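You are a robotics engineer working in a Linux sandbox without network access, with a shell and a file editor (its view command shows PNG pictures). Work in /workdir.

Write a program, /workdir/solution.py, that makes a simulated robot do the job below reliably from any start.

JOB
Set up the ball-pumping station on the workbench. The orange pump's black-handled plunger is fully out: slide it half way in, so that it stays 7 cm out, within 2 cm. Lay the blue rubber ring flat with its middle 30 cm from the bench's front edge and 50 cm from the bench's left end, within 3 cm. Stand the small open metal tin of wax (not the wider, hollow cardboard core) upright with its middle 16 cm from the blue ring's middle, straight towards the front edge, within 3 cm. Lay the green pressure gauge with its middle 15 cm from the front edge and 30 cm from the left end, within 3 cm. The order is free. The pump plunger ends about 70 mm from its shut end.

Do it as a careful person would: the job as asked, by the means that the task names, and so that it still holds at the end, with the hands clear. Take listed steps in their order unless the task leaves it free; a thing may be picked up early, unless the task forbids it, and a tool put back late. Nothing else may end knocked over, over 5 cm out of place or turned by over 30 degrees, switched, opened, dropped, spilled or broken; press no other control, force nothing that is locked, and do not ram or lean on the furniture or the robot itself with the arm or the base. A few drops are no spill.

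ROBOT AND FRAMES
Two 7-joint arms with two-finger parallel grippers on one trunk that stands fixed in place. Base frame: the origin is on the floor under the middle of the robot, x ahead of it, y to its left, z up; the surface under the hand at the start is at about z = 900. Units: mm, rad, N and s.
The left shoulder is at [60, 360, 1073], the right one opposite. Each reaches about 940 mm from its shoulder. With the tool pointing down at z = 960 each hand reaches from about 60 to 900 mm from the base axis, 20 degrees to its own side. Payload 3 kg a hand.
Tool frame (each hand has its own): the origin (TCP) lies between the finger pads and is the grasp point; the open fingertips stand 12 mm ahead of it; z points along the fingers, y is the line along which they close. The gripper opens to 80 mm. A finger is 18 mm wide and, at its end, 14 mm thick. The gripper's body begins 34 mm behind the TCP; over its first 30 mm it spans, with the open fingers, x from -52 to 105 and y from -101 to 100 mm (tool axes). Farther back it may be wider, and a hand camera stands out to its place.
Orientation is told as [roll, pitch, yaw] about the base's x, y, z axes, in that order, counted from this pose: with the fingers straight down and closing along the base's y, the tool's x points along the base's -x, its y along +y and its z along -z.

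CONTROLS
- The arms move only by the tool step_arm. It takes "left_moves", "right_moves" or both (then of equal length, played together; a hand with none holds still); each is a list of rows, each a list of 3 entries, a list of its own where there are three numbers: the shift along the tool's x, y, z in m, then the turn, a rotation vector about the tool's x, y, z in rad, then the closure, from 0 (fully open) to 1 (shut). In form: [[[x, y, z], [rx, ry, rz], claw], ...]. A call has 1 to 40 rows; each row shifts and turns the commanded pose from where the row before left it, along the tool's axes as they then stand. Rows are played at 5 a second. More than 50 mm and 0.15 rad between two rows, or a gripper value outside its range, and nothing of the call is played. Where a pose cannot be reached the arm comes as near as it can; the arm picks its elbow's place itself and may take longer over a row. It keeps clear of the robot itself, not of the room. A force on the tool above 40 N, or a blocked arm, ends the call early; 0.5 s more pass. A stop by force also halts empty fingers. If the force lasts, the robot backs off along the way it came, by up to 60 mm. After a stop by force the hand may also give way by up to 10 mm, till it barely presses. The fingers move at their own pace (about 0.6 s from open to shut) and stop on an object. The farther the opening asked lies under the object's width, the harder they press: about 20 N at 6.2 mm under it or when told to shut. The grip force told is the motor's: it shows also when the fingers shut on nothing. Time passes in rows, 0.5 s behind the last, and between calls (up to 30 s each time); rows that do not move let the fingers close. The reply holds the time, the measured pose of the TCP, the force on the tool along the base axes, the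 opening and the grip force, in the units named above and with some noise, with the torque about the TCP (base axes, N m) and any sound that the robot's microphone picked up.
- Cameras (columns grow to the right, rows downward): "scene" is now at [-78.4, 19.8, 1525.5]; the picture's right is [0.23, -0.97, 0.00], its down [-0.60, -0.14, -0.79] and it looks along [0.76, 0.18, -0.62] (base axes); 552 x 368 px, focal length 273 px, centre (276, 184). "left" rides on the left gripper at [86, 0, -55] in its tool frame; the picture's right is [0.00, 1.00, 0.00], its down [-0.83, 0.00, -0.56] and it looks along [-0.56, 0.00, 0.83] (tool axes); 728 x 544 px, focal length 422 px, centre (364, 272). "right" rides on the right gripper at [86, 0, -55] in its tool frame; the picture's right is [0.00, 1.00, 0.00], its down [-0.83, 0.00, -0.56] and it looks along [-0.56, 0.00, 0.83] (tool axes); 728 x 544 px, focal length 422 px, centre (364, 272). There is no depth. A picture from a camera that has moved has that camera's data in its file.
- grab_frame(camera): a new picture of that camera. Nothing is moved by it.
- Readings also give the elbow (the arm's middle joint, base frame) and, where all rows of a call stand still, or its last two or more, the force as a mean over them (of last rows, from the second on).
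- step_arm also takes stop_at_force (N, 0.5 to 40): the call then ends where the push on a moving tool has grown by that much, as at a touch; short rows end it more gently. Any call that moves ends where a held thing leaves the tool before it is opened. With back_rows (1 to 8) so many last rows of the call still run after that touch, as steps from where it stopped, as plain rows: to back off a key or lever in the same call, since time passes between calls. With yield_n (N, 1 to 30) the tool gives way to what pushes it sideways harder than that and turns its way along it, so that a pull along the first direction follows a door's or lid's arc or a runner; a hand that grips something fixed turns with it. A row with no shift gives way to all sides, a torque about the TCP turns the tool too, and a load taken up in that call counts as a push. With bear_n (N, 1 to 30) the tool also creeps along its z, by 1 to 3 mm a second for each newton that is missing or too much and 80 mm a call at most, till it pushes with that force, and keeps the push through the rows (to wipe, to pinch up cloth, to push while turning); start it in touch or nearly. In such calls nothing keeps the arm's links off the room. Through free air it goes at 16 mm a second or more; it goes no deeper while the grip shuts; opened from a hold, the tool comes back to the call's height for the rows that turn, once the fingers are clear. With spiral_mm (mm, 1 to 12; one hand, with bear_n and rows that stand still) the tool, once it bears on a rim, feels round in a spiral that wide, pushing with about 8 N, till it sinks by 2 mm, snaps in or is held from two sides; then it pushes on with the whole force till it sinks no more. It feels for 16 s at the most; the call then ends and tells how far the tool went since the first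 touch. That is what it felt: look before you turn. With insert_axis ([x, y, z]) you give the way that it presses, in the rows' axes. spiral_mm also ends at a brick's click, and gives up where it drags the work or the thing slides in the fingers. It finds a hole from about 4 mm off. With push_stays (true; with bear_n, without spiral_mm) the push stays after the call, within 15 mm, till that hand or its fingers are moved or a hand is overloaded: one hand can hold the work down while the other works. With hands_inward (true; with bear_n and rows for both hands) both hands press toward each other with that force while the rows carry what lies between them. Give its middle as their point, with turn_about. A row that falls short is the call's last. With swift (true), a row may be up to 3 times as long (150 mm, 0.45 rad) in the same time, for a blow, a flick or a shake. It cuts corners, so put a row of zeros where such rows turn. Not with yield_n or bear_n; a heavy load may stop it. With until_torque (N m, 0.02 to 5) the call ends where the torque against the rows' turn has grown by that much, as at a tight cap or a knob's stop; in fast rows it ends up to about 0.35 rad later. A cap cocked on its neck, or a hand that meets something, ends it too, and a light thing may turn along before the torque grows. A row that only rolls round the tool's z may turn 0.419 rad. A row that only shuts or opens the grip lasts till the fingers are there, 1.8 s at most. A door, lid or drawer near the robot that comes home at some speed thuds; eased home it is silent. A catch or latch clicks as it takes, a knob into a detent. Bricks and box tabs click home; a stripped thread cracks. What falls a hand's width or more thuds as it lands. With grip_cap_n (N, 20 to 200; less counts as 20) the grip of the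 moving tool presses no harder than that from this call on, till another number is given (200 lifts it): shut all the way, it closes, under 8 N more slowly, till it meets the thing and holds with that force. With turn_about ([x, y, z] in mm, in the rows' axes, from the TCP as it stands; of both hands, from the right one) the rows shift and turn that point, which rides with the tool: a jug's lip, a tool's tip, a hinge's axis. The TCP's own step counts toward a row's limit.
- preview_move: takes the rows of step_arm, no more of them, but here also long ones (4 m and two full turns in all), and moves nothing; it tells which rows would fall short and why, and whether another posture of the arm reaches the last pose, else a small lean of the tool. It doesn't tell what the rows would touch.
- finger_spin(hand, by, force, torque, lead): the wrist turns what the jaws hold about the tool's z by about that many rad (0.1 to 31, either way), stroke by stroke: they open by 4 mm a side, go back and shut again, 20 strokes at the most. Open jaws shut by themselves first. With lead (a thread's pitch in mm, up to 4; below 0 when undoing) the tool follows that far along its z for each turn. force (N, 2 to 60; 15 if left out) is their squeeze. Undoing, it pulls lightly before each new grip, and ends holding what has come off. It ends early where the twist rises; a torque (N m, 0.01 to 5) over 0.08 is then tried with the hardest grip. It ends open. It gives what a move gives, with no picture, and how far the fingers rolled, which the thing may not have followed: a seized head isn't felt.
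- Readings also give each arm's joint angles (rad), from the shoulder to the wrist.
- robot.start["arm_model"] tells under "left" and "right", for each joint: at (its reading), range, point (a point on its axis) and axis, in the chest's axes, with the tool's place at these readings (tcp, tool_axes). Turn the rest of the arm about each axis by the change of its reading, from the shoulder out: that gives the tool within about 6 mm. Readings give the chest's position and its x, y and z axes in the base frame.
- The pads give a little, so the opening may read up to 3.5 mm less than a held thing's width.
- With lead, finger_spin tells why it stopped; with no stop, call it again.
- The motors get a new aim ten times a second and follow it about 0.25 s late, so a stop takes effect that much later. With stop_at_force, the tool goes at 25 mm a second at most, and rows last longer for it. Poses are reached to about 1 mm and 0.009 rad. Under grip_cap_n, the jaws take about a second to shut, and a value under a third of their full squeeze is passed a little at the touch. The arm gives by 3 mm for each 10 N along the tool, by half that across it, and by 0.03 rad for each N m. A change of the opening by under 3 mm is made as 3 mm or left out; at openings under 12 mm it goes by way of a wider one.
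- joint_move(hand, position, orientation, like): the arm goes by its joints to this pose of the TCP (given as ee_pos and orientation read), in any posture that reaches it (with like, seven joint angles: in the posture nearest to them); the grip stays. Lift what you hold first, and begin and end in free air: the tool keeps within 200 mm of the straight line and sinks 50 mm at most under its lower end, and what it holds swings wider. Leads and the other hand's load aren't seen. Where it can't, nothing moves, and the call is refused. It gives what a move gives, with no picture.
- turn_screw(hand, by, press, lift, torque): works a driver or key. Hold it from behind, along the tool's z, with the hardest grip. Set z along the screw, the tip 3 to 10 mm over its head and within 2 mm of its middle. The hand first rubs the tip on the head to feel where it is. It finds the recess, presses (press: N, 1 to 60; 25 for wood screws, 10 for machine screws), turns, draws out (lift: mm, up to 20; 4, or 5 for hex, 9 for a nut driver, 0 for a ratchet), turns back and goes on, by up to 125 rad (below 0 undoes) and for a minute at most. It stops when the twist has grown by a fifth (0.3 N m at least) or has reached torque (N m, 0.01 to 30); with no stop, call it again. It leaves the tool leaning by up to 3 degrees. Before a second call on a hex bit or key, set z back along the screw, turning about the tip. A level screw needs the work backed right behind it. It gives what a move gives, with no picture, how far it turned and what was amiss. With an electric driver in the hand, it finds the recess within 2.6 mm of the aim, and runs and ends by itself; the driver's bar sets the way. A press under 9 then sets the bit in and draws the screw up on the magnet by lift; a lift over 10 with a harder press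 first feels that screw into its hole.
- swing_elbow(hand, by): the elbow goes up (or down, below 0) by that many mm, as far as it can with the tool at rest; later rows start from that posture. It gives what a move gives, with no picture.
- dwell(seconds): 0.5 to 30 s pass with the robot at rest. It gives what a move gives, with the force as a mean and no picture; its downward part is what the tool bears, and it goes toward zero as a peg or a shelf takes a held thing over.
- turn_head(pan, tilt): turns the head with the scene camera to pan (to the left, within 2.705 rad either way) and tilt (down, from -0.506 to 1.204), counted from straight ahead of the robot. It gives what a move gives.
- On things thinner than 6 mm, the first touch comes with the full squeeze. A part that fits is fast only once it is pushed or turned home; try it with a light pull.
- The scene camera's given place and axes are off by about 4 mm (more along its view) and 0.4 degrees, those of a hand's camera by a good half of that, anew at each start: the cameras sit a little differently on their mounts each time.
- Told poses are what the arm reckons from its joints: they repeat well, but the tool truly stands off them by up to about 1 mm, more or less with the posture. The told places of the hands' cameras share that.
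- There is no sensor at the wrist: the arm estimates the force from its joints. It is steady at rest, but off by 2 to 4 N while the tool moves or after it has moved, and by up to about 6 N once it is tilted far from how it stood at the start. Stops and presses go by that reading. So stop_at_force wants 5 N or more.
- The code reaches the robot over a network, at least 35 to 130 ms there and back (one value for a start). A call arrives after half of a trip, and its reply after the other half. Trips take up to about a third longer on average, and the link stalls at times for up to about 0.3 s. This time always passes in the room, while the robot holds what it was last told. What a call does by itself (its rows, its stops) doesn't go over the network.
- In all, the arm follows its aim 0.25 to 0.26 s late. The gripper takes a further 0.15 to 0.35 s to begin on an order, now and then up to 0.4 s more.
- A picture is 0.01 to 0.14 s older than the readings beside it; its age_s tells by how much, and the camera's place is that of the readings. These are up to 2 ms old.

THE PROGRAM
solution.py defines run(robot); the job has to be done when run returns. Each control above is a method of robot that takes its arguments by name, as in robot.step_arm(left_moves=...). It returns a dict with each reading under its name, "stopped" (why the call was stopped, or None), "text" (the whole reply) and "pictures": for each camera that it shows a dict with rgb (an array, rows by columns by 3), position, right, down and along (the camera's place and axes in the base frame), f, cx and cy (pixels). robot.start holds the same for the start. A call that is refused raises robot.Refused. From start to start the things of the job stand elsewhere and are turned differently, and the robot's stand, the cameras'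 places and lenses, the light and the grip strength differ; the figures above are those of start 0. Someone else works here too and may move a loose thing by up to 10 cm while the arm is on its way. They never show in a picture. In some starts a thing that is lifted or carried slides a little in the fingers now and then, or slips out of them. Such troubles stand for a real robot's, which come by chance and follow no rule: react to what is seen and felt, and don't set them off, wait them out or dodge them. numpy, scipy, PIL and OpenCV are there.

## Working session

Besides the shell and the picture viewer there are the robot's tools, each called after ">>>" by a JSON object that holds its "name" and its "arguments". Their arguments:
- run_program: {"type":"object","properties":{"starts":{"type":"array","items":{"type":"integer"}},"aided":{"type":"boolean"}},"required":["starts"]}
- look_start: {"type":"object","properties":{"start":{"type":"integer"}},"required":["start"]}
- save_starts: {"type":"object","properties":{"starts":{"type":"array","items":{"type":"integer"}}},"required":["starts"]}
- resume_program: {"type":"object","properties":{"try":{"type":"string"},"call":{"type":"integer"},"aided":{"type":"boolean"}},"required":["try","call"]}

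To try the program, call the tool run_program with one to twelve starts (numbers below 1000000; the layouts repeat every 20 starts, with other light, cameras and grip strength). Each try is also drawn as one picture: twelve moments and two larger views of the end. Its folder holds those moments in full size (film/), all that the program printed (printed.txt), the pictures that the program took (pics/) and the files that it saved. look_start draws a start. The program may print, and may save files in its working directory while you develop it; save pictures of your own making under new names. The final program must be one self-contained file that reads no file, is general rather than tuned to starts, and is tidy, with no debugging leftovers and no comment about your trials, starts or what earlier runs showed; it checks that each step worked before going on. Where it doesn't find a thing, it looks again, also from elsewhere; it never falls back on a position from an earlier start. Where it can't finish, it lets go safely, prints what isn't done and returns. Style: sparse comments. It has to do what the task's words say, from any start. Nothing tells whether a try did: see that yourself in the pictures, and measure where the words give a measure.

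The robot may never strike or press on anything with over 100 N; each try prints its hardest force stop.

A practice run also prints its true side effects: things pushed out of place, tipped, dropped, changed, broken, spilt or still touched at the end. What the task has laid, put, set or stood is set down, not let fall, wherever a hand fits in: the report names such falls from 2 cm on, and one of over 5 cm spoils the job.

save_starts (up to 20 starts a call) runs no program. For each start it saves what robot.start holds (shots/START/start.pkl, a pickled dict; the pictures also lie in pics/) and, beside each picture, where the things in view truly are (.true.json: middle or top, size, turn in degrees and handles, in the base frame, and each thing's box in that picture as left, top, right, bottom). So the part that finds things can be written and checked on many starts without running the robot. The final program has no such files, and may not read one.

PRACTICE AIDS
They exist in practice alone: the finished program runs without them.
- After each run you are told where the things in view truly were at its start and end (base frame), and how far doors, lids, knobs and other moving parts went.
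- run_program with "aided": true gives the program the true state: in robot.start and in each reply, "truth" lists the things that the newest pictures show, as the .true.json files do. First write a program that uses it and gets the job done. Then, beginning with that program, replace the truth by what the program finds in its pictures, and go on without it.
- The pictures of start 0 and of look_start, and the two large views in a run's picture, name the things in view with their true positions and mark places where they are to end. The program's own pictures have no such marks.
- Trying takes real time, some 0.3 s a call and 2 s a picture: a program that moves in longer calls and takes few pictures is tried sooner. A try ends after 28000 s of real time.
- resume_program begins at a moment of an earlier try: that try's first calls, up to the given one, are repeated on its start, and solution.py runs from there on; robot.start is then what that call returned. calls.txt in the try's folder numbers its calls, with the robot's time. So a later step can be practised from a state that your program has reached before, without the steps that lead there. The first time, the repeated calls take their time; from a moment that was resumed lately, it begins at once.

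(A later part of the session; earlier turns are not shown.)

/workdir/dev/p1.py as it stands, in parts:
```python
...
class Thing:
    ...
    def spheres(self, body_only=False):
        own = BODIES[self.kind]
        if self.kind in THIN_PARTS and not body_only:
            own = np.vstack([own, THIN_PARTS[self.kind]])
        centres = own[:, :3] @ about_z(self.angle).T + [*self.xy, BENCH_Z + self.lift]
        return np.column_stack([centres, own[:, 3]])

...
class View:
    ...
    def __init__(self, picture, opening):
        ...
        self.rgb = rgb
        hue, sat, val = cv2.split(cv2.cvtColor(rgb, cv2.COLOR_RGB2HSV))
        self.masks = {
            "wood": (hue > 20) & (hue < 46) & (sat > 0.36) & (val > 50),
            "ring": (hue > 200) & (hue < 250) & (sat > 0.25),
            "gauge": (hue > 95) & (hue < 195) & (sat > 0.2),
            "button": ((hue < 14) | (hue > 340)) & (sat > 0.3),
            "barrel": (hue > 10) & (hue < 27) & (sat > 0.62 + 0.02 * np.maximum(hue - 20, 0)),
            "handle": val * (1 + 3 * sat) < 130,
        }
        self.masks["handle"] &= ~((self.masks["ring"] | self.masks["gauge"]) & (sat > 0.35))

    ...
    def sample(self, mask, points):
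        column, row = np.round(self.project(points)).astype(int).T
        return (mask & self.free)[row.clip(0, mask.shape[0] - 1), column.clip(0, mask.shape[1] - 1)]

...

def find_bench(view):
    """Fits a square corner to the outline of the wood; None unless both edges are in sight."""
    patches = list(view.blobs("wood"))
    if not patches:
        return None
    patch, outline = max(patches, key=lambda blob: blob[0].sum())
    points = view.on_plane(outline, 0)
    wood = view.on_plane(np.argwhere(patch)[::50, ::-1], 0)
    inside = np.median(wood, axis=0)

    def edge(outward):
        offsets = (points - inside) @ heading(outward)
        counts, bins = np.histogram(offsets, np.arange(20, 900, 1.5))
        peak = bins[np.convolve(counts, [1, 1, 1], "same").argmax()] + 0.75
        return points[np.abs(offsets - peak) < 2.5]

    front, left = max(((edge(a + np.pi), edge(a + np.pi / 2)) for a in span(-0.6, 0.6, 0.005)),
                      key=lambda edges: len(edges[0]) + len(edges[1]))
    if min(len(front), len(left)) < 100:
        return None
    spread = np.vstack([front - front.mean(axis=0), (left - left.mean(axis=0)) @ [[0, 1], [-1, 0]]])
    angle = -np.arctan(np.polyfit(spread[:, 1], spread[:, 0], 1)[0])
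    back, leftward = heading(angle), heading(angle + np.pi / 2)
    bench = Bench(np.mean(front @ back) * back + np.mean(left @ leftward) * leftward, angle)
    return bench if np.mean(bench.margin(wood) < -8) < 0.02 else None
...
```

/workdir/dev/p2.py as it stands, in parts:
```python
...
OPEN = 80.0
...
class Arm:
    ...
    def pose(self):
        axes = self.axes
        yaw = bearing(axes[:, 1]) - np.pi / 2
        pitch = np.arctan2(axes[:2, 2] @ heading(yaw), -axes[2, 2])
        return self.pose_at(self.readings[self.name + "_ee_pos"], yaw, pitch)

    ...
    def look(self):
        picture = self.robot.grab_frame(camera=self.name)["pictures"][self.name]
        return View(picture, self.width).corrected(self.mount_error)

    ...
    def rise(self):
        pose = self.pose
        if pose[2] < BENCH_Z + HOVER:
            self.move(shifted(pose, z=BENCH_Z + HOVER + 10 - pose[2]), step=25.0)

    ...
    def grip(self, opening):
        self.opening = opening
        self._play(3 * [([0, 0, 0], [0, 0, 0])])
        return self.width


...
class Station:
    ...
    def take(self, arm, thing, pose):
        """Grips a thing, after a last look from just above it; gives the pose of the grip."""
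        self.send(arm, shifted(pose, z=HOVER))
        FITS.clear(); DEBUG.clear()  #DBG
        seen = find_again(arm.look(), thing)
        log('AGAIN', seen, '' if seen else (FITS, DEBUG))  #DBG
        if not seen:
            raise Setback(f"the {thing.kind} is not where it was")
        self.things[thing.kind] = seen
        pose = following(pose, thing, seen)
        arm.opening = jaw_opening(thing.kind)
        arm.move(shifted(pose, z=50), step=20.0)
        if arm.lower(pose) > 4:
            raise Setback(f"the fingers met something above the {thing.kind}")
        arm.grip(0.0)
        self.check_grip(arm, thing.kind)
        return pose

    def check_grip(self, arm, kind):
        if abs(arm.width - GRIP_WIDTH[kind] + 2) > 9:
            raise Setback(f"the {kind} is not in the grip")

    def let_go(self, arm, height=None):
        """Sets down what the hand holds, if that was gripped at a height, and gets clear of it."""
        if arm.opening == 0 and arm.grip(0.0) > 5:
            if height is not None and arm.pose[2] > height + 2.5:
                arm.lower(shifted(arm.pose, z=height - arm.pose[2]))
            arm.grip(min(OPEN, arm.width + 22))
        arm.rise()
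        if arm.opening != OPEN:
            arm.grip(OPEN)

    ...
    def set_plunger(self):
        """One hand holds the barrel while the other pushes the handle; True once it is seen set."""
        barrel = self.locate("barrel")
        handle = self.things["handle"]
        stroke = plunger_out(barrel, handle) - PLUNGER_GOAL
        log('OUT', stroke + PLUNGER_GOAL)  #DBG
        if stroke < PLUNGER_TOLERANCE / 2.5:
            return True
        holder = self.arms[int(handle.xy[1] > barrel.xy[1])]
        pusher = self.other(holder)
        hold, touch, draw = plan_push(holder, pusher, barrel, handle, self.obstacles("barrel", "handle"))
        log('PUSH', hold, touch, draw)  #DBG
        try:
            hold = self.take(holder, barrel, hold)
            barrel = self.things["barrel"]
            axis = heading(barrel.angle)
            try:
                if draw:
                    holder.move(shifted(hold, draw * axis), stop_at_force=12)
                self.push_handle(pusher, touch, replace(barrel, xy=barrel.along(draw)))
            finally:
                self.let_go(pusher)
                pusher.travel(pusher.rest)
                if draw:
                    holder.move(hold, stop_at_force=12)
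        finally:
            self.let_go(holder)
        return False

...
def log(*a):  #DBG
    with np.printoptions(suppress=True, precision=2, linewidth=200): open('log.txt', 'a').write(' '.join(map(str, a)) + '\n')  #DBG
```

```bash
cd /workdir && cat > dev/lg.sh <<'E'
#!/bin/bash
sed -e 's/ q \[[^]]*\]//' -e 's/  */ /g' "$1/log.txt" | cut -c1-${2:-190}
E
chmod +x dev/lg.sh; dev/lg.sh runs/009_start42 | grep -n -A22 'PLAN gauge' | head -70; echo; dev/lg.sh runs/009_start44 | grep -n -A14 'PLAN gauge' | head -50
```

```text
40:PLAN gauge right [ 679.98 -320.53 916.85 1.57 -0.25] [600.05 13. 916.85 1.57 -0.25] [ 640.02 -233.77 954.85 1.57 -0.25] 541.0 603.0
41-r 19 rows -> [ 679. -320.1 1036. 1.57 -0.25] w 80.0 0.0 F [-1.2, -0.1, -0.8] t 92.7 
42-AGAIN Thing(kind='gauge', xy=array([ 678.08, -332.42]), angle=np.float64(1.5729836870791247), lift=0.0) 
43-r 6 rows -> [ 678.7 -319.8 966.4 1.57 -0.25] w 64.0 0.1 F [0.6, 1.4, -0.8] t 94.6 
44-r 15 rows -> [ 678.5 -318.7 917.5 1.57 -0.25] w 64.0 0.0 F [1.5, 0.6, -0.3] t 98.2 
45-r 5 rows -> [ 678.6 -318.7 917.6 1.58 -0.25] w 2.0 36.2 F [-0.2, 0.9, -1.0] t 100.4 
46-r 5 rows -> [ 678.5 -318.7 917.6 1.58 -0.25] w 2.0 36.2 F [0.0, 0.9, -0.9] t 102.0 
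47-r 7 rows -> [ 678.8 -318.3 1029.9 1.58 -0.25] w 2.0 35.9 F [-1.2, 1.0, -1.2] t 103.9 
48-r 5 rows -> [ 678.8 -318.4 1029.7 1.58 -0.25] w 80.0 0.0 F [-1.2, 0.9, -0.5] t 106.5 ['heard: click, thud']
49-r 19 rows -> [ 607.7 -335.7 1189.8 0.05 -0.2 ] w 80.0 0.1 F [1.6, 1.6, -1.5] t 110.9 
50-SEE right gauge [ 675.6 -264. ] 1.29 | []
51:PLAN gauge right [ 679.15 -251.49 915. 1.29 0. ] [603.6 12.49 915. 1.29 0. ] [ 641.37 -239.5 953. 1.29 0. ] 543.0 573.0
52-r 17 rows -> [ 679.2 -252.1 1033.8 1.29 -0.01] w 80.0 0.0 F [0.8, 0.4, -1.0] t 116.4 
53-AGAIN Thing(kind='gauge', xy=array([ 675.3 , -263.28]), angle=np.float64(1.307367459138956), lift=0.0) 
54-r 6 rows -> [ 678.4 -250.4 965.7 1.31 0.01] w 64.0 0.1 F [-1.2, 0.6, -1.1] t 118.4 
55-r 15 rows -> [ 678.5 -250.7 914.8 1.31 0.01] w 64.0 0.1 F [0.2, 1.3, -0.1] t 122.0 
56-r 5 rows -> [ 678.5 -250.4 914.9 1.31 0. ] w 42.0 36.3 F [-0.4, 0.2, 0.3] t 124.2 
57-r 5 rows -> [ 678.4 -250.9 952.5 1.31 0. ] w 42.0 36.1 F [-0.4, 0.5, 0.2] t 125.7 
58-r 5 rows -> [ 642.1 -239.3 953.7 1.28 0. ] w 42.0 36.2 F [0.7, 0.2, 0.2] t 127.3 
59-r 17 rows -> [603.1 12.5 953.1 1.29 -0. ] w 42.0 35.8 F [-0.1, 0.8, -0.4] t 131.3 
60-r 12 rows -> [602.9 12.2 915.5 1.29 -0. ] w 42.0 36.0 F [-1.1, 0.1, 0.3] t 134.3 
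61-r 5 rows -> [602.9 12.2 915.5 1.29 -0. ] w 42.0 35.9 F [-1.1, 0.0, 0.4] t 135.8 
62-r 5 rows -> [602.8 12.2 915.5 1.29 0. ] w 64.0 0.1 F [-0.1, 0.2, 1.1] t 137.8 
63-r 7 rows -> [ 603.2 11.7 1030.2 1.29 -0. ] w 64.0 0.1 F [-0.6, 1.2, -0.1] t 139.8 
64-r 5 rows -> [ 603.1 11.9 1030.1 1.29 0. ] w 80.0 0.2 F [-1.7, 0.4, 0.9] t 141.6 
65-r 21 rows -> [ 442. -490.6 1181.3 0. -0. ] w 80.0 0.0 F [0.0, 0.9, -0.9] t 146.4 
66-l 18 rows -> [ 542.9 39.8 1190.5 -0.58 -0.19] w 80.0 0.1 F [-2.0, 0.2, 0.7] t 150.6 
67-SEE left gauge [600.1 -2.5] 1.28 | tin [ 870.1 -132.2] 0.00 | [(0.56, 870.0, -132.0, 1573.0, 0.36, 0.004)]
68:PLAN gauge left [603.85 9.93 915. -1.86 0. ] [654.05 311.27 915. -1.86 0. ] [628.95 160.6 953. -1.86 0. ] 561.0 510.0
69-l 17 rows -> [ 603.7 10.2 1034.9 -1.86 -0. ] w 80.0 0.1 F [-0.7, -0.6, 0.3] t 155.3 
70-AGAIN Thing(kind='gauge', xy=array([598.8 , -2.52]), angle=np.float64(1.2906838987378941), lift=0.0) 
71-l 6 rows -> [602.3 10.1 965.4 -1.85 0. ] w 64.0 0.2 F [-1.2, 0.2, 1.1] t 157.2 
72-l 15 rows -> [602. 10.5 914.2 -1.85 -0.01] w 64.0 0.1 F [-0.4, -0.1, 0.8] t 160.8 
73-l 5 rows -> [602. 10.5 914.3 -1.85 -0.01] w 42.0 35.6 F [-0.4, -0.3, 0.7] t 162.8 
74-l 5 rows -> [603.1 9.3 952.9 -1.85 -0. ] w 42.0 35.5 F [-0.3, 0.0, -2.3] t 164.4 
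75-l 11 rows -> [629. 160.8 952.6 -1.87 0. ] w 42.0 36.0 F [-1.3, -1.2, -2.1] t 167.3 
76-l 11 rows -> [653.9 310.6 953.7 -1.86 0. ] w 42.0 35.9 F [-1.1, -0.3, 0.2] t 170.1 
77-l 12 rows -> [654. 311.9 914.6 -1.86 0. ] w 42.0 36.0 F [-0.9, -0.7, -0.1] t 173.1 
78-l 5 rows -> [654. 311.8 914.6 -1.86 0. ] w 42.0 36.2 F [-0.9, -0.7, 0.0] t 174.7 
79-l 5 rows -> [653.9 311.8 914.5 -1.86 0. ] w 64.0 0.1 F [-1.0, -0.7, 0.6] t 176.8 
80-l 7 rows -> [ 653.9 311.7 1029.8 -1.86 0. ] w 64.0 0.1 F [-0.1, 0.4, 0.2] t 178.8 
81-l 5 rows -> [ 653.9 311.6 1029.7 -1.86 0. ] w 80.0 0.0 F [-0.1, 0.4, 0.2] t 180.9 
82-l 21 rows -> [ 620.5 301.9 1190.3 -0.1 -0.3] w 80.0 0.1 F [-0.5, -0.8, -0.5] t 185.7 
83-SEE left gauge [651.4 299.8] 1.28 | []
84-l 12 rows -> [ 440. 489.6 1179.6 -0. -0. ] w 80.0 0.1 F [-0.1, -0.1, -0.9] t 189.3 
85-r 11 rows -> [ 628.3 -355.9 1189.3 0.01 -0.1 ] w 80.0 0.1 F [0.6, 0.2, -1.5] t 192.1 
86-SEE right barrel [ 751. -435.9] 1.56 | handle [ 753.4 -167.8] 1.56 | [(0.45, 1054.0, -483.0, 1649.0, -0.32, 0.087)]
87-OUT 139.1237724597463
88-PUSH [ 751.23 -405.95 915. 1.56 0. ] [ 748.68 -138.9 920.96 -3.67 -0.72] 0
89-r 20 rows -> [ 750.4 -404.9 1034.9 1.57 0. ] w 80.0 0.0 F [0.4, 0.6, -0.2] t 197.6 
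90-AGAIN Thing(kind='barrel', xy=array([ 750.22, -436.32]), angle=np.float64(1.5715962568582547), lift=0.0) 

40:PLAN gauge right [ 592.22 -396.35 915. 1.57 0. ] [600.03 13. 915. 1.57 0. ] [ 596.12 -191.68 953. 1.57 0. ] 448.0 570.0
41-r 21 rows -> [ 591.1 -395.9 1035.6 1.57 0. ] w 80.0 0.0 F [0.5, 0.6, 1.4] t 95.2 
42-AGAIN Thing(kind='gauge', xy=array([ 591.76, -407.02]), angle=np.float64(1.5744598097893732), lift=0.0) 
43-r 6 rows -> [ 591.5 -393.9 964.8 1.58 0. ] w 64.0 0.0 F [-1.1, -0.6, 1.5] t 97.2 
44-r 15 rows -> [ 592.1 -394.6 934.6 1.58 -0.01] w 64.0 0.0 F [-1.2, 0.7, 2.9] t 99.9 stopped in row 10 (right hand): the force on the tool changed by as much as 
45-r 7 rows -> [ 592.1 -394.6 934.6 1.58 -0.01] w 64.0 0.3 F [-2.0, 0.8, 2.9] t 101.0 stopped in row 2 (right hand): the force on the tool changed by as much as 
46-r 6 rows -> [ 592. -394.5 1029.8 1.58 -0.01] w 64.0 0.0 F [-0.4, -0.6, 0.9] t 102.8 
47-r 5 rows -> [ 592. -394.5 1029.8 1.58 -0.01] w 80.0 0.0 F [-0.5, -0.5, 0.6] t 104.8 
48-r 21 rows -> [ 561.4 -404.8 1189.4 -0.09 -0.3 ] w 80.0 0.0 F [-1.1, -0.3, 0.6] t 109.6 
49-SEE right gauge [ 545.2 -463.6] 1.55 | barrel [ 748.8 -385.5] 1.56 | handle [ 750.6 -119.2] 1.56 | []
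50:PLAN gauge right [ 545.47 -450.58 915. 1.55 0. ] [600.27 13. 915. 1.55 0. ] [ 612.87 -378.79 953. 1.55 0. ] 409.0 571.0
51-r 20 rows -> [ 545.7 -450.6 1035.3 1.55 0. ] w 80.0 0.1 F [-0.5, -0.7, 1.7] t 115.5 
52-AGAIN Thing(kind='gauge', xy=array([ 544.84, -461.33]), angle=np.float64(1.549425970155724), lift=0.0) 
53-r 6 rows -> [ 545.7 -448.3 965.1 1.55 0. ] w 64.0 0.0 F [0.0, -0.3, 2.9] t 117.5 
54-r 15 rows -> [ 545.4 -448.1 914.3 1.54 0. ] w 64.0 0.1 F [-1.8, -0.6, 4.2] t 121.0 
55-r 5 rows -> [ 545.4 -448.1 914.3 1.54 0. ] w 42.0 45.0 F [-1.7, -0.5, 4.2] t 123.2 
56-r 5 rows -> [ 545.3 -448.1 952.7 1.54 0. ] w 42.0 44.9 F [0.7, -0.4, 1.0] t 124.8 
57-r 8 rows -> [ 612.6 -378.9 953.3 1.55 0. ] w 42.0 44.8 F [-1.7, -2.1, -0.3] t 127.0 
58-r 24 rows -> [600.8 13. 953. 1.55 -0. ] w 42.0 45.0 F [-0.9, -1.2, 0.3] t 132.4 
59-r 12 rows -> [599.5 12.8 915.3 1.55 0. ] w 42.0 45.2 F [-1.8, 1.0, 2.3] t 135.4 
60-r 5 rows -> [599.5 12.8 915.3 1.55 -0. ] w 42.0 45.0 F [-1.8, 0.8, 2.2] t 137.1 
61-r 5 rows -> [599.5 12.7 915.3 1.55 -0. ] w 64.0 0.1 F [-1.5, 0.1, 2.8] t 138.9 
62-r 7 rows -> [ 599.3 12.9 1030.2 1.55 -0. ] w 64.0 0.1 F [0.0, 1.3, 3.6] t 140.9 
63-r 5 rows -> [ 599.3 13. 1030.2 1.55 -0. ] w 80.0 0.0 F [0.0, 1.4, 3.6] t 142.7 
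64-r 21 rows -> [ 441.1 -490.6 1180.3 -0. -0.01] w 80.0 0.1 F [-1.1, -0.7, 2.1] t 147.5 
--
67:PLAN gauge left [600.8 10.59 915. -1.59 0. ] [650.42 364.65 915. -1.59 0. ] [625.61 187.62 953. -1.59 0. ] 558.0 505.0
68-l 15 rows -> [ 600.9 10. 1035. -1.59 0. ] w 80.0 0.1 F [-1.0, 0.5, -1.4] t 156.3 
69-AGAIN Thing(kind='gauge', xy=array([599.15, -3.51]), angle=np.float64(1.549238358968604), lift=0.0) 
70-l 6 rows -> [599.4 9.3 965.1 -1.59 -0. ] w 64.0 0.0 F [-0.9, 0.3, -0.3] t 158.3 
71-l 15 rows -> [599.5 9.3 914.6 -1.6 0. ] w 64.0 0.1 F [-1.3, 2.1, -0.4] t 161.9 
72-l 5 rows -> [599.5 9.3 914.7 -1.6 0. ] w 42.0 44.9 F [-1.4, 2.2, -0.3] t 163.9 
73-l 5 rows -> [598.8 9.2 953.5 -1.59 0. ] w 42.0 44.9 F [-1.1, -0.9, -1.2] t 165.5 
74-l 13 rows -> [626.7 188.8 953.2 -1.59 0. ] w 42.0 44.7 F [0.0, 0.6, -0.5] t 168.8 
75-l 12 rows -> [651.9 363.8 953.6 -1.6 -0. ] w 42.0 45.1 F [-1.6, 1.0, -2.2] t 171.7 
76-l 12 rows -> [650.6 364.7 915.1 -1.59 -0. ] w 42.0 44.7 F [-0.5, 1.9, -0.7] t 174.8 
77-l 5 rows -> [650.6 364.7 915.1 -1.59 -0. ] w 42.0 45.0 F [-0.3, 2.0, -0.8] t 176.4 
78-l 5 rows -> [650.6 364.7 915.1 -1.59 -0. ] w 64.0 0.0 F [-0.3, 2.1, -0.1] t 178.4 
79-l 7 rows -> [ 650.8 364.3 1029.9 -1.59 -0. ] w 64.0 0.1 F [0.3, 2.3, -0.5] t 180.4 
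80-l 5 rows -> [ 650.7 364.3 1029.9 -1.59 -0. ] w 80.0 0.1 F [0.5, 2.4, -0.4] t 182.4 
81-l 20 rows -> [ 619.4 351.6 1190. -0.01 -0.3 ] w 80.0 0.0 F [-1.1, 1.6, -2.4] t 187.0 
```

```bash
cd /workdir && dev/lg.sh runs/009_start41 | grep -n -B3 -A8 'left the tool' | head -30; dev/lg.sh runs/009_start41 | grep -A8 STROKE; grep -h heard runs/009_*/log.txt | sed 's/.* t //'
```

```text
24-l 6 rows -> [ 582.4 -111.2 964.9 -1.2 0. ] w 44.0 0.1 F [-1.1, 0.1, 0.7] t 55.0 
25-l 15 rows -> [ 582.4 -112. 916.1 -1.19 0. ] w 44.0 0.1 F [-0.9, 0.8, 2.1] t 58.6 
26-l 5 rows -> [ 582.3 -112. 916. -1.19 0. ] w 21.6 24.0 F [-0.9, 0.8, 2.0] t 60.7 
27:l 5 rows -> [ 582.4 -110.7 952.4 -1.2 -0. ] w 0.0 18.9 F [-0.7, -0.5, 1.5] t 62.3 stopped in row 5 (left hand): the held thing left the tool; the commanded p 
28-l 5 rows -> [ 582.3 -110.7 952.3 -1.2 -0. ] w 0.0 18.6 F [-0.7, -0.4, 1.6] t 63.9 
29-l 6 rows -> [ 582.7 -110.2 1030.5 -1.2 -0. ] w 0.0 18.9 F [-1.3, 0.7, 0.1] t 65.8 
30-l 5 rows -> [ 582.8 -110.2 1030.4 -1.2 -0. ] w 79.9 0.1 F [-1.3, 0.7, 0.1] t 68.1 
31-l 23 rows -> [ 439.1 489.4 1180.5 -0.01 0. ] w 79.9 0.0 F [-1.0, 0.4, 1.9] t 73.3 
32-r 16 rows -> [ 567.5 -121.9 1189.8 0.43 -0.2 ] w 79.9 0.0 F [-1.6, -0.6, 0.0] t 77.2 
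33-SEE right ring [621.3 -96.2] 0.00 | gauge [ 556.2 -285.3] 1.58 | tin [870.5 -77. ] 0.00 | [(0.75, 871.0, -77.0, 1649.0, 0.38, 0.005)]
34-PLAN ring left [ 572.72 -114.73 915. -1.21 0. ] [753.11 134.82 915. -1.21 0. ] [582.91 -69.96 953. -1.21 0. ] 613.0 643.0
35-r 16 rows -> [ 440.9 -490.8 1180.4 0.01 -0.01] w 79.9 0.1 F [-3.3, 2.8, -1.0] t 82.0 
STROKE 69.22649148080541
l 5 rows -> [ 749. -69.8 1042. -3.67 -0.72] w 0.0 18.8 F [-0.7, 1.0, 2.4] t 232.2 
l 6 rows -> [745.6 -70.9 966.1 -3.68 -0.72] w 0.0 19.0 F [-2.0, 0.1, 1.1] t 234.0 
l 14 rows -> [745.4 -70.7 921.3 -3.68 -0.72] w 0.0 19.6 F [0.1, -1.6, 2.0] t 237.4 
l 24 rows -> [ 744.6 -157.1 921.5 -3.67 -0.72] w 0.0 18.5 F [-2.3, 2.5, 2.5] t 242.9 
l 5 rows -> [ 744.9 -138.7 921.5 -3.67 -0.72] w 0.0 18.7 F [-0.4, -1.5, 1.9] t 244.6 
l 5 rows -> [ 744.9 -138.7 921.5 -3.67 -0.72] w 0.0 18.3 F [-0.3, -1.5, 1.9] t 246.2 
l 7 rows -> [ 745. -139.1 1029.8 -3.67 -0.72] w 0.0 18.5 F [-0.4, -0.8, 0.1] t 248.2 
l 5 rows -> [ 745. -139. 1029.6 -3.67 -0.72] w 79.9 0.2 F [-0.5, -0.9, 0.1] t 250.5 
106.5  ['heard: click, thud']
```

View /workdir/runs/009_start42/film.png

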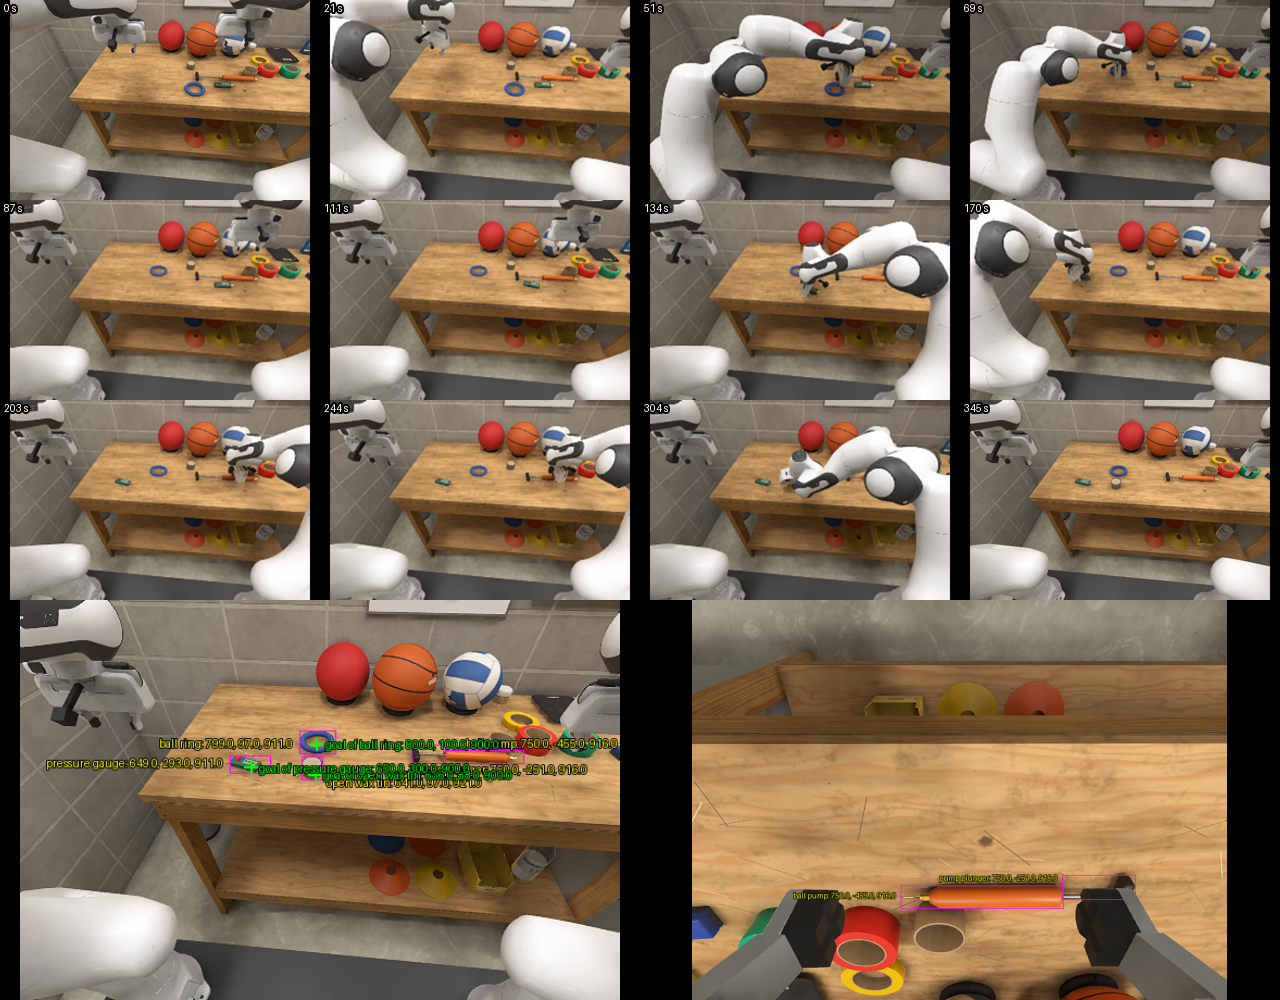

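```bash
cd /workdir && python - <<'E'
from dev.ed import Ed
with Ed('dev/p1.py') as e:
    e.rep('''            "handle": val * (1 + 3 * sat) < 130,
''','''            "handle": val * (1 + 3 * sat) < 130,
            "tin": sat < 0.4,
''')
    e.rep('''def find_bench(view):''','''def share_in_place(view, thing):
    """The share of the thing that shows its colour, of what this view should show of it."""
    centres = thing.spheres(body_only=True)[:, :3]
    top = centres[centres[:, 2] >= np.percentile(centres[:, 2], 70)]
    return view.sample(view.masks[thing.kind], top).sum() / max(view.sample(view.free, top).sum(), 1)


def find_bench(view):''')
with Ed('dev/p2.py') as e:
    e.rep('''        arm.grip(0.0)
        self.check_grip(arm, thing.kind)
''','''        log('SHARE', thing.kind, share_in_place(arm.look(), seen))  #DBG
        arm.grip(0.0)
        self.check_grip(arm, thing.kind)
''')
    e.rep('''        if arm.opening == 0 and arm.grip(0.0) > 5:
            if height is not None and arm.pose[2] > height + 2.5:
''','''        if arm.opening == 0:
            if height is not None and arm.pose[2] > height + 2.5 and arm.grip(0.0) > 1:
''')
    e.rep('''                self.let_go(pusher)
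''','''                pusher.rise()
                pusher.grip(OPEN)
''')
E
cat dev/p1.py dev/p2.py > solution.py
```

```text
(no output)
```

>>> {"name": "run_program", "arguments": {"starts": [45,46,47,48,49,50,51,52]}}

```text
start 45: the program ran to its end; ended at 314 s after 137 calls; force stops 0; side effects: none; picture: runs/010_start45/film.png
truly, at the start (base frame, mm): pump plunger middle [750.0, 18.0, 916.0], slid to 140.0 (shut 0.0, open 140.0); ball ring middle [630.0, 70.0, 911.0], turned 180.0 degrees; free end of the workbench top [875.0, 485.0, 900.0], turned 180.0 degrees; open wax tin middle [870.0, 70.0, 921.0], turned 180.0 degrees; pressure gauge middle [515.0, -363.0, 911.0], turned 180.0 degrees; ball pump middle [750.0, -255.0, 916.0], turned 180.0 degrees; bleed button middle [515.0, -315.0, 925.0], slid to -0.0 (shut 0.0, open 3.0); empty tape core middle [810.0, -320.0, 925.0], turned 180.0 degrees
truly, at the end (base frame, mm): pump plunger middle [750.0, -51.0, 916.0], slid to 71.0 (shut 0.0, open 140.0); ball ring middle [802.0, 302.0, 911.0], turned 179.0 degrees; free end of the workbench top [875.0, 485.0, 900.0], turned 180.0 degrees; open wax tin middle [642.0, 300.0, 921.0], turned -169.0 degrees; pressure gauge middle [650.0, 496.0, 911.0], turned 180.0 degrees; bleed button middle [650.0, 543.0, 925.0], slid to -0.0 (shut 0.0, open 3.0)
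truly, parts that move: pump plunger slides from 0 (shut) to 140 (open) mm: 140 at the start, 71 to 140 on the way, 71 at the end; bleed button slides from 0 (shut) to 3 (open) mm: -0 at the start, -0 to -0 on the way, -0 at the end
The station is set up.

start 46: the program ran to its end; ended at 340 s after 146 calls; force stops 0; side effects: none; picture: runs/010_start46/film.png
truly, at the start (base frame, mm): pump plunger middle [750.0, -132.0, 916.0], slid to 140.0 (shut 0.0, open 140.0); ball ring middle [615.0, -65.0, 911.0], turned 180.0 degrees; free end of the workbench top [875.0, 335.0, 900.0], turned 180.0 degrees; open wax tin middle [870.0, -80.0, 921.0], turned 180.0 degrees; pressure gauge middle [655.0, -248.0, 911.0], turned 180.0 degrees; bleed button middle [655.0, -200.0, 925.0], slid to -0.0 (shut 0.0, open 3.0); ball pump middle [750.0, -405.0, 916.0], turned 180.0 degrees; empty tape core middle [810.0, -470.0, 925.0], turned 180.0 degrees
truly, at the end (base frame, mm): pump plunger middle [751.0, -203.0, 916.0], slid to 68.1 (shut 0.0, open 140.0); ball ring middle [800.0, 152.0, 911.0], turned -179.0 degrees; free end of the workbench top [875.0, 335.0, 900.0], turned 180.0 degrees; open wax tin middle [641.0, 151.0, 921.0], turned 180.0 degrees; pressure gauge middle [650.0, 345.0, 911.0], turned 171.0 degrees; bleed button middle [657.0, 392.0, 925.0], slid to -0.0 (shut 0.0, open 3.0); ball pump middle [752.0, -405.0, 916.0], turned -180.0 degrees
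truly, parts that move: pump plunger slides from 0 (shut) to 140 (open) mm: 140 at the start, 68.1 to 140 on the way, 68.1 at the end; bleed button slides from 0 (shut) to 3 (open) mm: -0 at the start, -0 to -0 on the way, -0 at the end
gauge: the gauge is not in the grip; looking again
The station is set up.

start 47: the program ran to its end; ended at 336 s after 154 calls; force stops 0; side effects: none; picture: runs/010_start47/film.png
truly, at the start (base frame, mm): pump plunger middle [750.0, -182.0, 916.0], slid to 140.0 (shut 0.0, open 140.0); ball ring middle [630.0, -130.0, 911.0], turned 180.0 degrees; free end of the workbench top [875.0, 285.0, 900.0], turned 180.0 degrees; open wax tin middle [870.0, -130.0, 921.0], turned 180.0 degrees; pressure gauge middle [619.0, -283.0, 911.0], turned 180.0 degrees; bleed button middle [619.0, -235.0, 925.0], slid to -0.0 (shut 0.0, open 3.0); ball pump middle [750.0, -455.0, 916.0], turned 180.0 degrees
truly, at the end (base frame, mm): pump plunger middle [749.0, -251.0, 916.0], slid to 71.0 (shut 0.0, open 140.0); ball ring middle [799.0, 100.0, 911.0], turned -179.0 degrees; free end of the workbench top [875.0, 285.0, 900.0], turned 180.0 degrees; open wax tin middle [638.0, 101.0, 921.0], turned -179.0 degrees; pressure gauge middle [650.0, 292.0, 911.0], turned 180.0 degrees; bleed button middle [651.0, 340.0, 925.0], slid to -0.0 (shut 0.0, open 3.0); ball pump middle [750.0, -455.0, 916.0], turned -180.0 degrees; empty tape core middle [810.0, -520.0, 925.0], turned 180.0 degrees
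truly, parts that move: pump plunger slides from 0 (shut) to 140 (open) mm: 140 at the start, 71 to 140 on the way, 71 at the end; bleed button slides from 0 (shut) to 3 (open) mm: -0 at the start, -0 to -0 on the way, -0 at the end
The station is set up.

start 48: the program ran to its end; ended at 312 s after 137 calls; force stops 0; side effects: none; picture: runs/010_start48/film.png
truly, at the start (base frame, mm): pump plunger middle [800.0, -132.0, 916.0], slid to 140.0 (shut 0.0, open 140.0); ball ring middle [702.0, -75.0, 911.0], turned 180.0 degrees; free end of the workbench top [925.0, 335.0, 900.0], turned 180.0 degrees; open wax tin middle [920.0, -80.0, 921.0], turned 180.0 degrees; pressure gauge middle [588.0, -237.0, 911.0], turned 180.0 degrees; bleed button middle [588.0, -189.0, 925.0], slid to -0.0 (shut 0.0, open 3.0); ball pump middle [800.0, -405.0, 916.0], turned 180.0 degrees
truly, at the end (base frame, mm): pump plunger middle [798.0, -203.0, 916.0], slid to 68.5 (shut 0.0, open 140.0); ball ring middle [850.0, 152.0, 911.0], turned -178.0 degrees; free end of the workbench top [925.0, 335.0, 900.0], turned 180.0 degrees; open wax tin middle [688.0, 151.0, 921.0], turned -169.0 degrees; pressure gauge middle [701.0, 345.0, 911.0], turned -176.0 degrees; bleed button middle [698.0, 392.0, 925.0], slid to -0.0 (shut 0.0, open 3.0)
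truly, parts that move: pump plunger slides from 0 (shut) to 140 (open) mm: 140 at the start, 68.5 to 140 on the way, 68.5 at the end; bleed button slides from 0 (shut) to 3 (open) mm: -0 at the start, -0 to -0 on the way, -0 at the end
The station is set up.

start 49: the program ran to its end; ended at 384 s after 166 calls; force stops 0; side effects: none; picture: runs/010_start49/film.png
truly, at the start (base frame, mm): pump plunger middle [750.0, -181.0, 916.0], slid to 140.0 (shut 0.0, open 140.0); ball ring middle [652.0, -112.0, 911.0], turned -180.0 degrees; free end of the workbench top [875.0, 285.0, 900.0], turned -180.0 degrees; open wax tin middle [870.0, -130.0, 921.0], turned -180.0 degrees; pressure gauge middle [595.0, -297.0, 911.0], turned -180.0 degrees; bleed button middle [595.0, -250.0, 925.0], slid to -0.0 (shut 0.0, open 3.0); ball pump middle [750.0, -455.0, 916.0], turned -180.0 degrees
truly, at the end (base frame, mm): pump plunger middle [750.0, -249.0, 916.0], slid to 72.2 (shut 0.0, open 140.0); ball ring middle [798.0, 100.0, 911.0], turned -171.0 degrees; free end of the workbench top [875.0, 285.0, 900.0], turned -180.0 degrees; open wax tin middle [639.0, 99.0, 921.0], turned -180.0 degrees; pressure gauge middle [650.0, 294.0, 911.0], turned 177.0 degrees; bleed button middle [653.0, 342.0, 925.0], slid to -0.0 (shut 0.0, open 3.0); ball pump middle [750.0, -455.0, 916.0], turned -180.0 degrees
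truly, parts that move: pump plunger slides from 0 (shut) to 140 (open) mm: 140 at the start, 72.2 to 140 on the way, 72.2 at the end; bleed button slides from 0 (shut) to 3 (open) mm: -0 at the start, -0 to -0 on the way, -0 at the end
ring: stopped in row 12 (left hand): the held thing left the tool; the commanded pose is now the measured one; looking again
gauge: stopped in row 5 (right hand): the held thing left the tool; the commanded pose is now the measured one; looking again
The station is set up.

start 50: the program ran to its end; ended at 378 s after 171 calls; force stops 0; side effects: none; picture: runs/010_start50/film.png
truly, at the start (base frame, mm): pump plunger middle [750.0, -182.0, 916.0], slid to 140.0 (shut 0.0, open 140.0); ball ring middle [646.0, -122.0, 911.0], turned 180.0 degrees; free end of the workbench top [875.0, 285.0, 900.0], turned 180.0 degrees; open wax tin middle [870.0, -130.0, 921.0], turned 180.0 degrees; pressure gauge middle [672.0, -426.0, 911.0], turned 180.0 degrees; bleed button middle [672.0, -378.0, 925.0], slid to -0.0 (shut 0.0, open 3.0); ball pump middle [750.0, -455.0, 916.0], turned 180.0 degrees; empty tape core middle [810.0, -520.0, 925.0], turned 180.0 degrees
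truly, at the end (base frame, mm): pump plunger middle [750.0, -251.0, 916.0], slid to 70.5 (shut 0.0, open 140.0); ball ring middle [800.0, 101.0, 911.0], turned -175.0 degrees; free end of the workbench top [875.0, 285.0, 900.0], turned 180.0 degrees; open wax tin middle [642.0, 99.0, 921.0], turned 180.0 degrees; pressure gauge middle [651.0, 293.0, 911.0], turned -180.0 degrees; bleed button middle [650.0, 340.0, 925.0], slid to -0.0 (shut 0.0, open 3.0); ball pump middle [750.0, -455.0, 916.0], turned 180.0 degrees; empty tape core middle [810.0, -520.0, 925.0], turned 180.0 degrees
truly, parts that move: pump plunger slides from 0 (shut) to 140 (open) mm: 140 at the start, 70.5 to 140 on the way, 70.5 at the end; bleed button slides from 0 (shut) to 3 (open) mm: -0 at the start, -0 to -0 on the way, -0 at the end
ring: stopped in row 5 (left hand): the held thing left the tool; the commanded pose is now the measured one; looking again
gauge: stopped in row 5 (right hand): the held thing left the tool; the commanded pose is now the measured one; looking again
The station is set up.

start 51: the program ran to its end; ended at 314 s after 135 calls; force stops 0; side effects: none; picture: runs/010_start51/film.png
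truly, at the start (base frame, mm): pump plunger middle [750.0, -181.0, 916.0], slid to 140.0 (shut 0.0, open 140.0); ball ring middle [633.0, -147.0, 911.0], turned -180.0 degrees; free end of the workbench top [875.0, 285.0, 900.0], turned -180.0 degrees; open wax tin middle [870.0, -130.0, 921.0], turned -180.0 degrees; pressure gauge middle [821.0, -352.0, 911.0], turned -180.0 degrees; ball pump middle [750.0, -455.0, 916.0], turned -180.0 degrees; bleed button middle [821.0, -305.0, 925.0], slid to -0.0 (shut 0.0, open 3.0); empty tape core middle [810.0, -520.0, 925.0], turned -180.0 degrees
truly, at the end (base frame, mm): pump plunger middle [749.0, -249.0, 916.0], slid to 72.5 (shut 0.0, open 140.0); ball ring middle [797.0, 100.0, 911.0], turned -180.0 degrees; free end of the workbench top [875.0, 285.0, 900.0], turned -180.0 degrees; open wax tin middle [637.0, 100.0, 921.0], turned -180.0 degrees; pressure gauge middle [649.0, 295.0, 911.0], turned -176.0 degrees; bleed button middle [646.0, 343.0, 925.0], slid to -0.0 (shut 0.0, open 3.0); ball pump middle [752.0, -455.0, 916.0], turned -179.0 degrees
truly, parts that move: pump plunger slides from 0 (shut) to 140 (open) mm: 140 at the start, 72.5 to 140 on the way, 72.5 at the end; bleed button slides from 0 (shut) to 3 (open) mm: -0 at the start, -0 to -0 on the way, -0 at the end
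The station is set up.

start 52: the program ran to its end; ended at 401 s after 180 calls; force stops 0; side effects: none; picture: runs/010_start52/film.png
truly, at the start (base frame, mm): pump plunger middle [750.0, -181.0, 916.0], slid to 140.0 (shut 0.0, open 140.0); ball ring middle [622.0, -110.0, 911.0], turned -180.0 degrees; free end of the workbench top [875.0, 285.0, 900.0], turned -180.0 degrees; open wax tin middle [870.0, -130.0, 921.0], turned -180.0 degrees; pressure gauge middle [605.0, -490.0, 911.0], turned -180.0 degrees; bleed button middle [605.0, -443.0, 925.0], slid to -0.0 (shut 0.0, open 3.0); ball pump middle [750.0, -455.0, 916.0], turned -180.0 degrees; empty tape core middle [810.0, -520.0, 925.0], turned -180.0 degrees
truly, at the end (base frame, mm): pump plunger middle [749.0, -250.0, 916.0], slid to 71.2 (shut 0.0, open 140.0); ball ring middle [799.0, 99.0, 911.0], turned 173.0 degrees; free end of the workbench top [875.0, 285.0, 900.0], turned -180.0 degrees; open wax tin middle [639.0, 99.0, 921.0], turned -179.0 degrees; pressure gauge middle [651.0, 294.0, 911.0], turned -179.0 degrees; bleed button middle [650.0, 342.0, 925.0], slid to -0.0 (shut 0.0, open 3.0); ball pump middle [750.0, -455.0, 916.0], turned -180.0 degrees; empty tape core middle [810.0, -520.0, 925.0], turned -180.0 degrees
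truly, parts that move: pump plunger slides from 0 (shut) to 140 (open) mm: 140 at the start, 71.2 to 140 on the way, 71.2 at the end; bleed button slides from 0 (shut) to 3 (open) mm: -0 at the start, -0 to -0 on the way, -0 at the end
ring: stopped in row 13 (left hand): the held thing left the tool; the commanded pose is now the measured one; looking again
gauge: stopped in row 5 (right hand): the held thing left the tool; the commanded pose is now the measured one; looking again
gauge: stopped in row 5 (right hand): the held thing left the tool; the commanded pose is now the measured one; looking again
The station is set up.
```

```bash
cd /workdir && for d in runs/010_*; do echo $d $(grep -h SHARE $d/log.txt | awk '{printf "%s %.2f | ", $2,$3}'); grep -h heard $d/log.txt | sed 's/.* t //' | cut -c1-150; grep -h ERRORS $d/log.txt; done; dev/lg.sh runs/010_start47 | grep -E '^(SEE|PLAN|OUT|bench|STROKE|PUSH)' | cut -c1-150
```

```text
runs/010_start45 ring 1.00 | gauge 0.36 | gauge 0.49 | barrel 0.95 | tin 0.93 |
ERRORS {'ring': 0.023382816648537905, 'gauge': 0.060446002324310855, 'plunger': 0.0009744597939587152, 'tin': 0.04047230573507057}
runs/010_start46 ring 1.00 | gauge 0.00 | gauge 0.56 | gauge 0.53 | barrel 0.95 | tin 0.79 |
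ERRORS {'ring': 0.07757278934561111, 'gauge': 0.05615421983750002, 'plunger': 0.1287785390493724, 'tin': 0.07961558416268572}
runs/010_start47 ring 1.00 | gauge 0.49 | gauge 0.53 | barrel 0.95 | tin 0.67 | tin 0.84 |
ERRORS {'ring': 0.048108718670222345, 'gauge': 0.017675199925509096, 'plunger': 0.3376582558483861, 'tin': 0.0978435684746215}
runs/010_start48 ring 1.00 | gauge 0.47 | gauge 0.45 | barrel 1.00 | tin 0.93 |
ERRORS {'ring': 0.038238371607194004, 'gauge': 0.07005146975405395, 'plunger': 0.08119728774804572, 'tin': 0.12970584230303292}
runs/010_start49 ring 1.00 | ring 1.00 | gauge 0.51 | gauge 0.53 | gauge 0.45 | barrel 1.00 | tin 0.71 |
ERRORS {'ring': 0.1017453459897478, 'gauge': 0.06448268617792956, 'plunger': 0.030199878581439066, 'tin': 0.05197600273690043}
runs/010_start50 ring 1.00 | ring 1.00 | gauge 0.37 | gauge 0.36 | gauge 0.47 | barrel 0.95 | tin 0.67 |
ERRORS {'ring': 0.035669224495401795, 'gauge': 0.028532159882621855, 'plunger': 0.022978793628735162, 'tin': 0.04821863599943111}
runs/010_start51 ring 1.00 | gauge 0.51 | gauge 0.48 | barrel 0.95 | tin 0.71 |
ERRORS {'ring': 0.029503942458787766, 'gauge': 0.08744548907621726, 'plunger': 0.2142498827164289, 'tin': 0.07061735482882564}
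runs/010_start52 ring 1.00 | ring 1.00 | gauge 0.49 | gauge 0.49 | gauge 0.43 | gauge 0.47 | barrel 1.00 | tin 0.77 |
ERRORS {'ring': 0.043608695692356265, 'gauge': 0.07569852708334539, 'plunger': 0.12568876925373473, 'tin': 0.048272288604941184}
bench Bench(corner=array([500.82, 598.92]), angle=np.float64(-0.001871751705902334)) [ 584.46 416.28 1278.55]
SEE right ring [ 628.7 -129. ] 0.00 | gauge [ 619.3 -274. ] 1.58 | barrel [ 751.4 -434.6] 1.57 | handle [ 751. -166.1] 1.57 | []
SEE right ring [ 629.2 -130.1] 0.00 | tin [ 869.3 -127.5] 0.00 | [(0.77, 869.0, -127.0, 1649.0, 0.37, 0.005)]
SEE right ring [ 629.7 -129. ] 0.00 | gauge [ 620.4 -274.6] 1.59 | tin [ 869.9 -127. ] 0.00 | [(0.78, 870.0, -127.0, 1649.0, 0.38, 0.005)]
PLAN ring left [ 578.59 -119.43 915. -1.76 0. ] [748.78 107.96 915. -1.76 0. ] [583.69 -85.73 953. -1.76 0. ] 620.0 647.0
SEE left ring [798.8 99.9] 0.00 | []
SEE right gauge [ 619.6 -274. ] 1.58 | tin [ 869.4 -125.9] 0.00 | barrel [ 750.6 -433.9] 1.56 | handle [ 753.9 -165.9] 1.56 | [(0.53, 869.0, -126.0, 1
PLAN gauge right [ 619.46 -261. 915. 1.58 0. ] [599.87 13. 915. 1.58 0. ] [ 609.67 -124. 953. 1.58 0. ] 483.0 570.0
SEE left gauge [600.5 -2.7] 1.56 | tin [ 867.7 -132.9] 0.00 | [(0.59, 868.0, -133.0, 1649.0, 0.37, 0.005)]
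PLAN gauge left [600.62 10.28 915. -1.58 0. ] [650.39 311.63 915. -1.58 0. ] [625.5 160.96 953. -1.58 0. ] 558.0 507.0
SEE left gauge [651.2 298.9] 1.56 | []
SEE right barrel [ 750.5 -434.7] 1.57 | handle [ 751.7 -165.7] 1.57 | [(0.45, 1054.0, -479.0, 1649.0, -0.27, 0.095)]
OUT 139.9460559646351
PUSH [ 750.6 -404.69 915. 1.57 0. ] [ 746.88 -136.83 920.96 -3.67 -0.72] 0
STROKE 67.49532718210975
SEE right barrel [ 752.3 -433.9] 1.59 | handle [ 749.1 -229.7] 1.59 | [(0.45, 1055.0, -479.0, 1649.0, -0.27, 0.092)]
OUT 75.21757182904452
SEE left ring [798.8 99.6] 0.00 | gauge [651.4 300.7] 1.57 | []
SEE right ring [797.3 102.7] 0.00 | tin [ 869.8 -127.9] 0.00 | barrel [ 752.5 -434.8] 1.57 | handle [ 753.3 -235.3] 1.57 | [(0.78, 870.0, -128.0, 1649
PLAN tin right [ 869.8 -127.9 926.72 3.42 -0.45] [638.79 99.91 926.72 3.42 -0.45] [674.3 26.01 964.72 3.42 -0.45] 673.0 576.0
SEE left ring [799. 99.5] 0.00 | gauge [651.4 299.9] 1.55 | tin [635.3 124.8] 0.00 | [(0.62, 635.0, 125.0, 1649.0, 0.38, 0.006)]
SEE left ring [799. 98.9] 0.00 | gauge [651.4 300. ] 1.52 | tin [634.8 123.1] 0.00 | [(0.6, 635.0, 123.0, 1649.0, 0.38, 0.006)]
PLAN tin left [634.81 123.1 924. -0.39 0. ] [638.97 99.79 924. -0.39 0. ] [636.89 111.44 962. -0.39 0. ] 537.0 550.0
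SEE left ring [798.7 99.5] 0.00 | gauge [651.3 300.8] 1.58 | tin [636.5 100.6] 0.00 | [(0.66, 636.0, 101.0, 1649.0, 0.36, 0.006)]
SEE left ring [798.4 99.2] 0.00 | gauge [651.1 300.9] 1.52 | tin [636.7 100.9] 0.00 | [(0.59, 637.0, 101.0, 1649.0, 0.37, 0.006)]
SEE left ring [799.1 99.6] 0.00 | gauge [651.5 300.8] 1.58 | tin [636.8 100.5] 0.00 | [(0.66, 637.0, 101.0, 1649.0, 0.36, 0.007)]
SEE left gauge [650.8 298.7] 1.55 | tin [635.7 100.7] 0.00 | [(0.76, 636.0, 101.0, 1649.0, 0.35, 0.004)]
SEE right barrel [ 751.8 -435.1] 1.58 | handle [ 750.2 -229.4] 1.58 | [(0.45, 1055.0, -479.0, 1649.0, -0.28, 0.094)]
SEE left ring [799.2 99.4] 0.00 | gauge [651.5 300.3] 1.57 | tin [636.4 100.7] 0.00 | [(0.66, 636.0, 101.0, 1649.0, 0.36, 0.007)]
SEE left ring [798.5 99.5] 0.00 | gauge [651.3 300.5] 1.52 | tin [636.3 100.1] 0.00 | [(0.6, 636.0, 100.0, 1649.0, 0.38, 0.006)]
```

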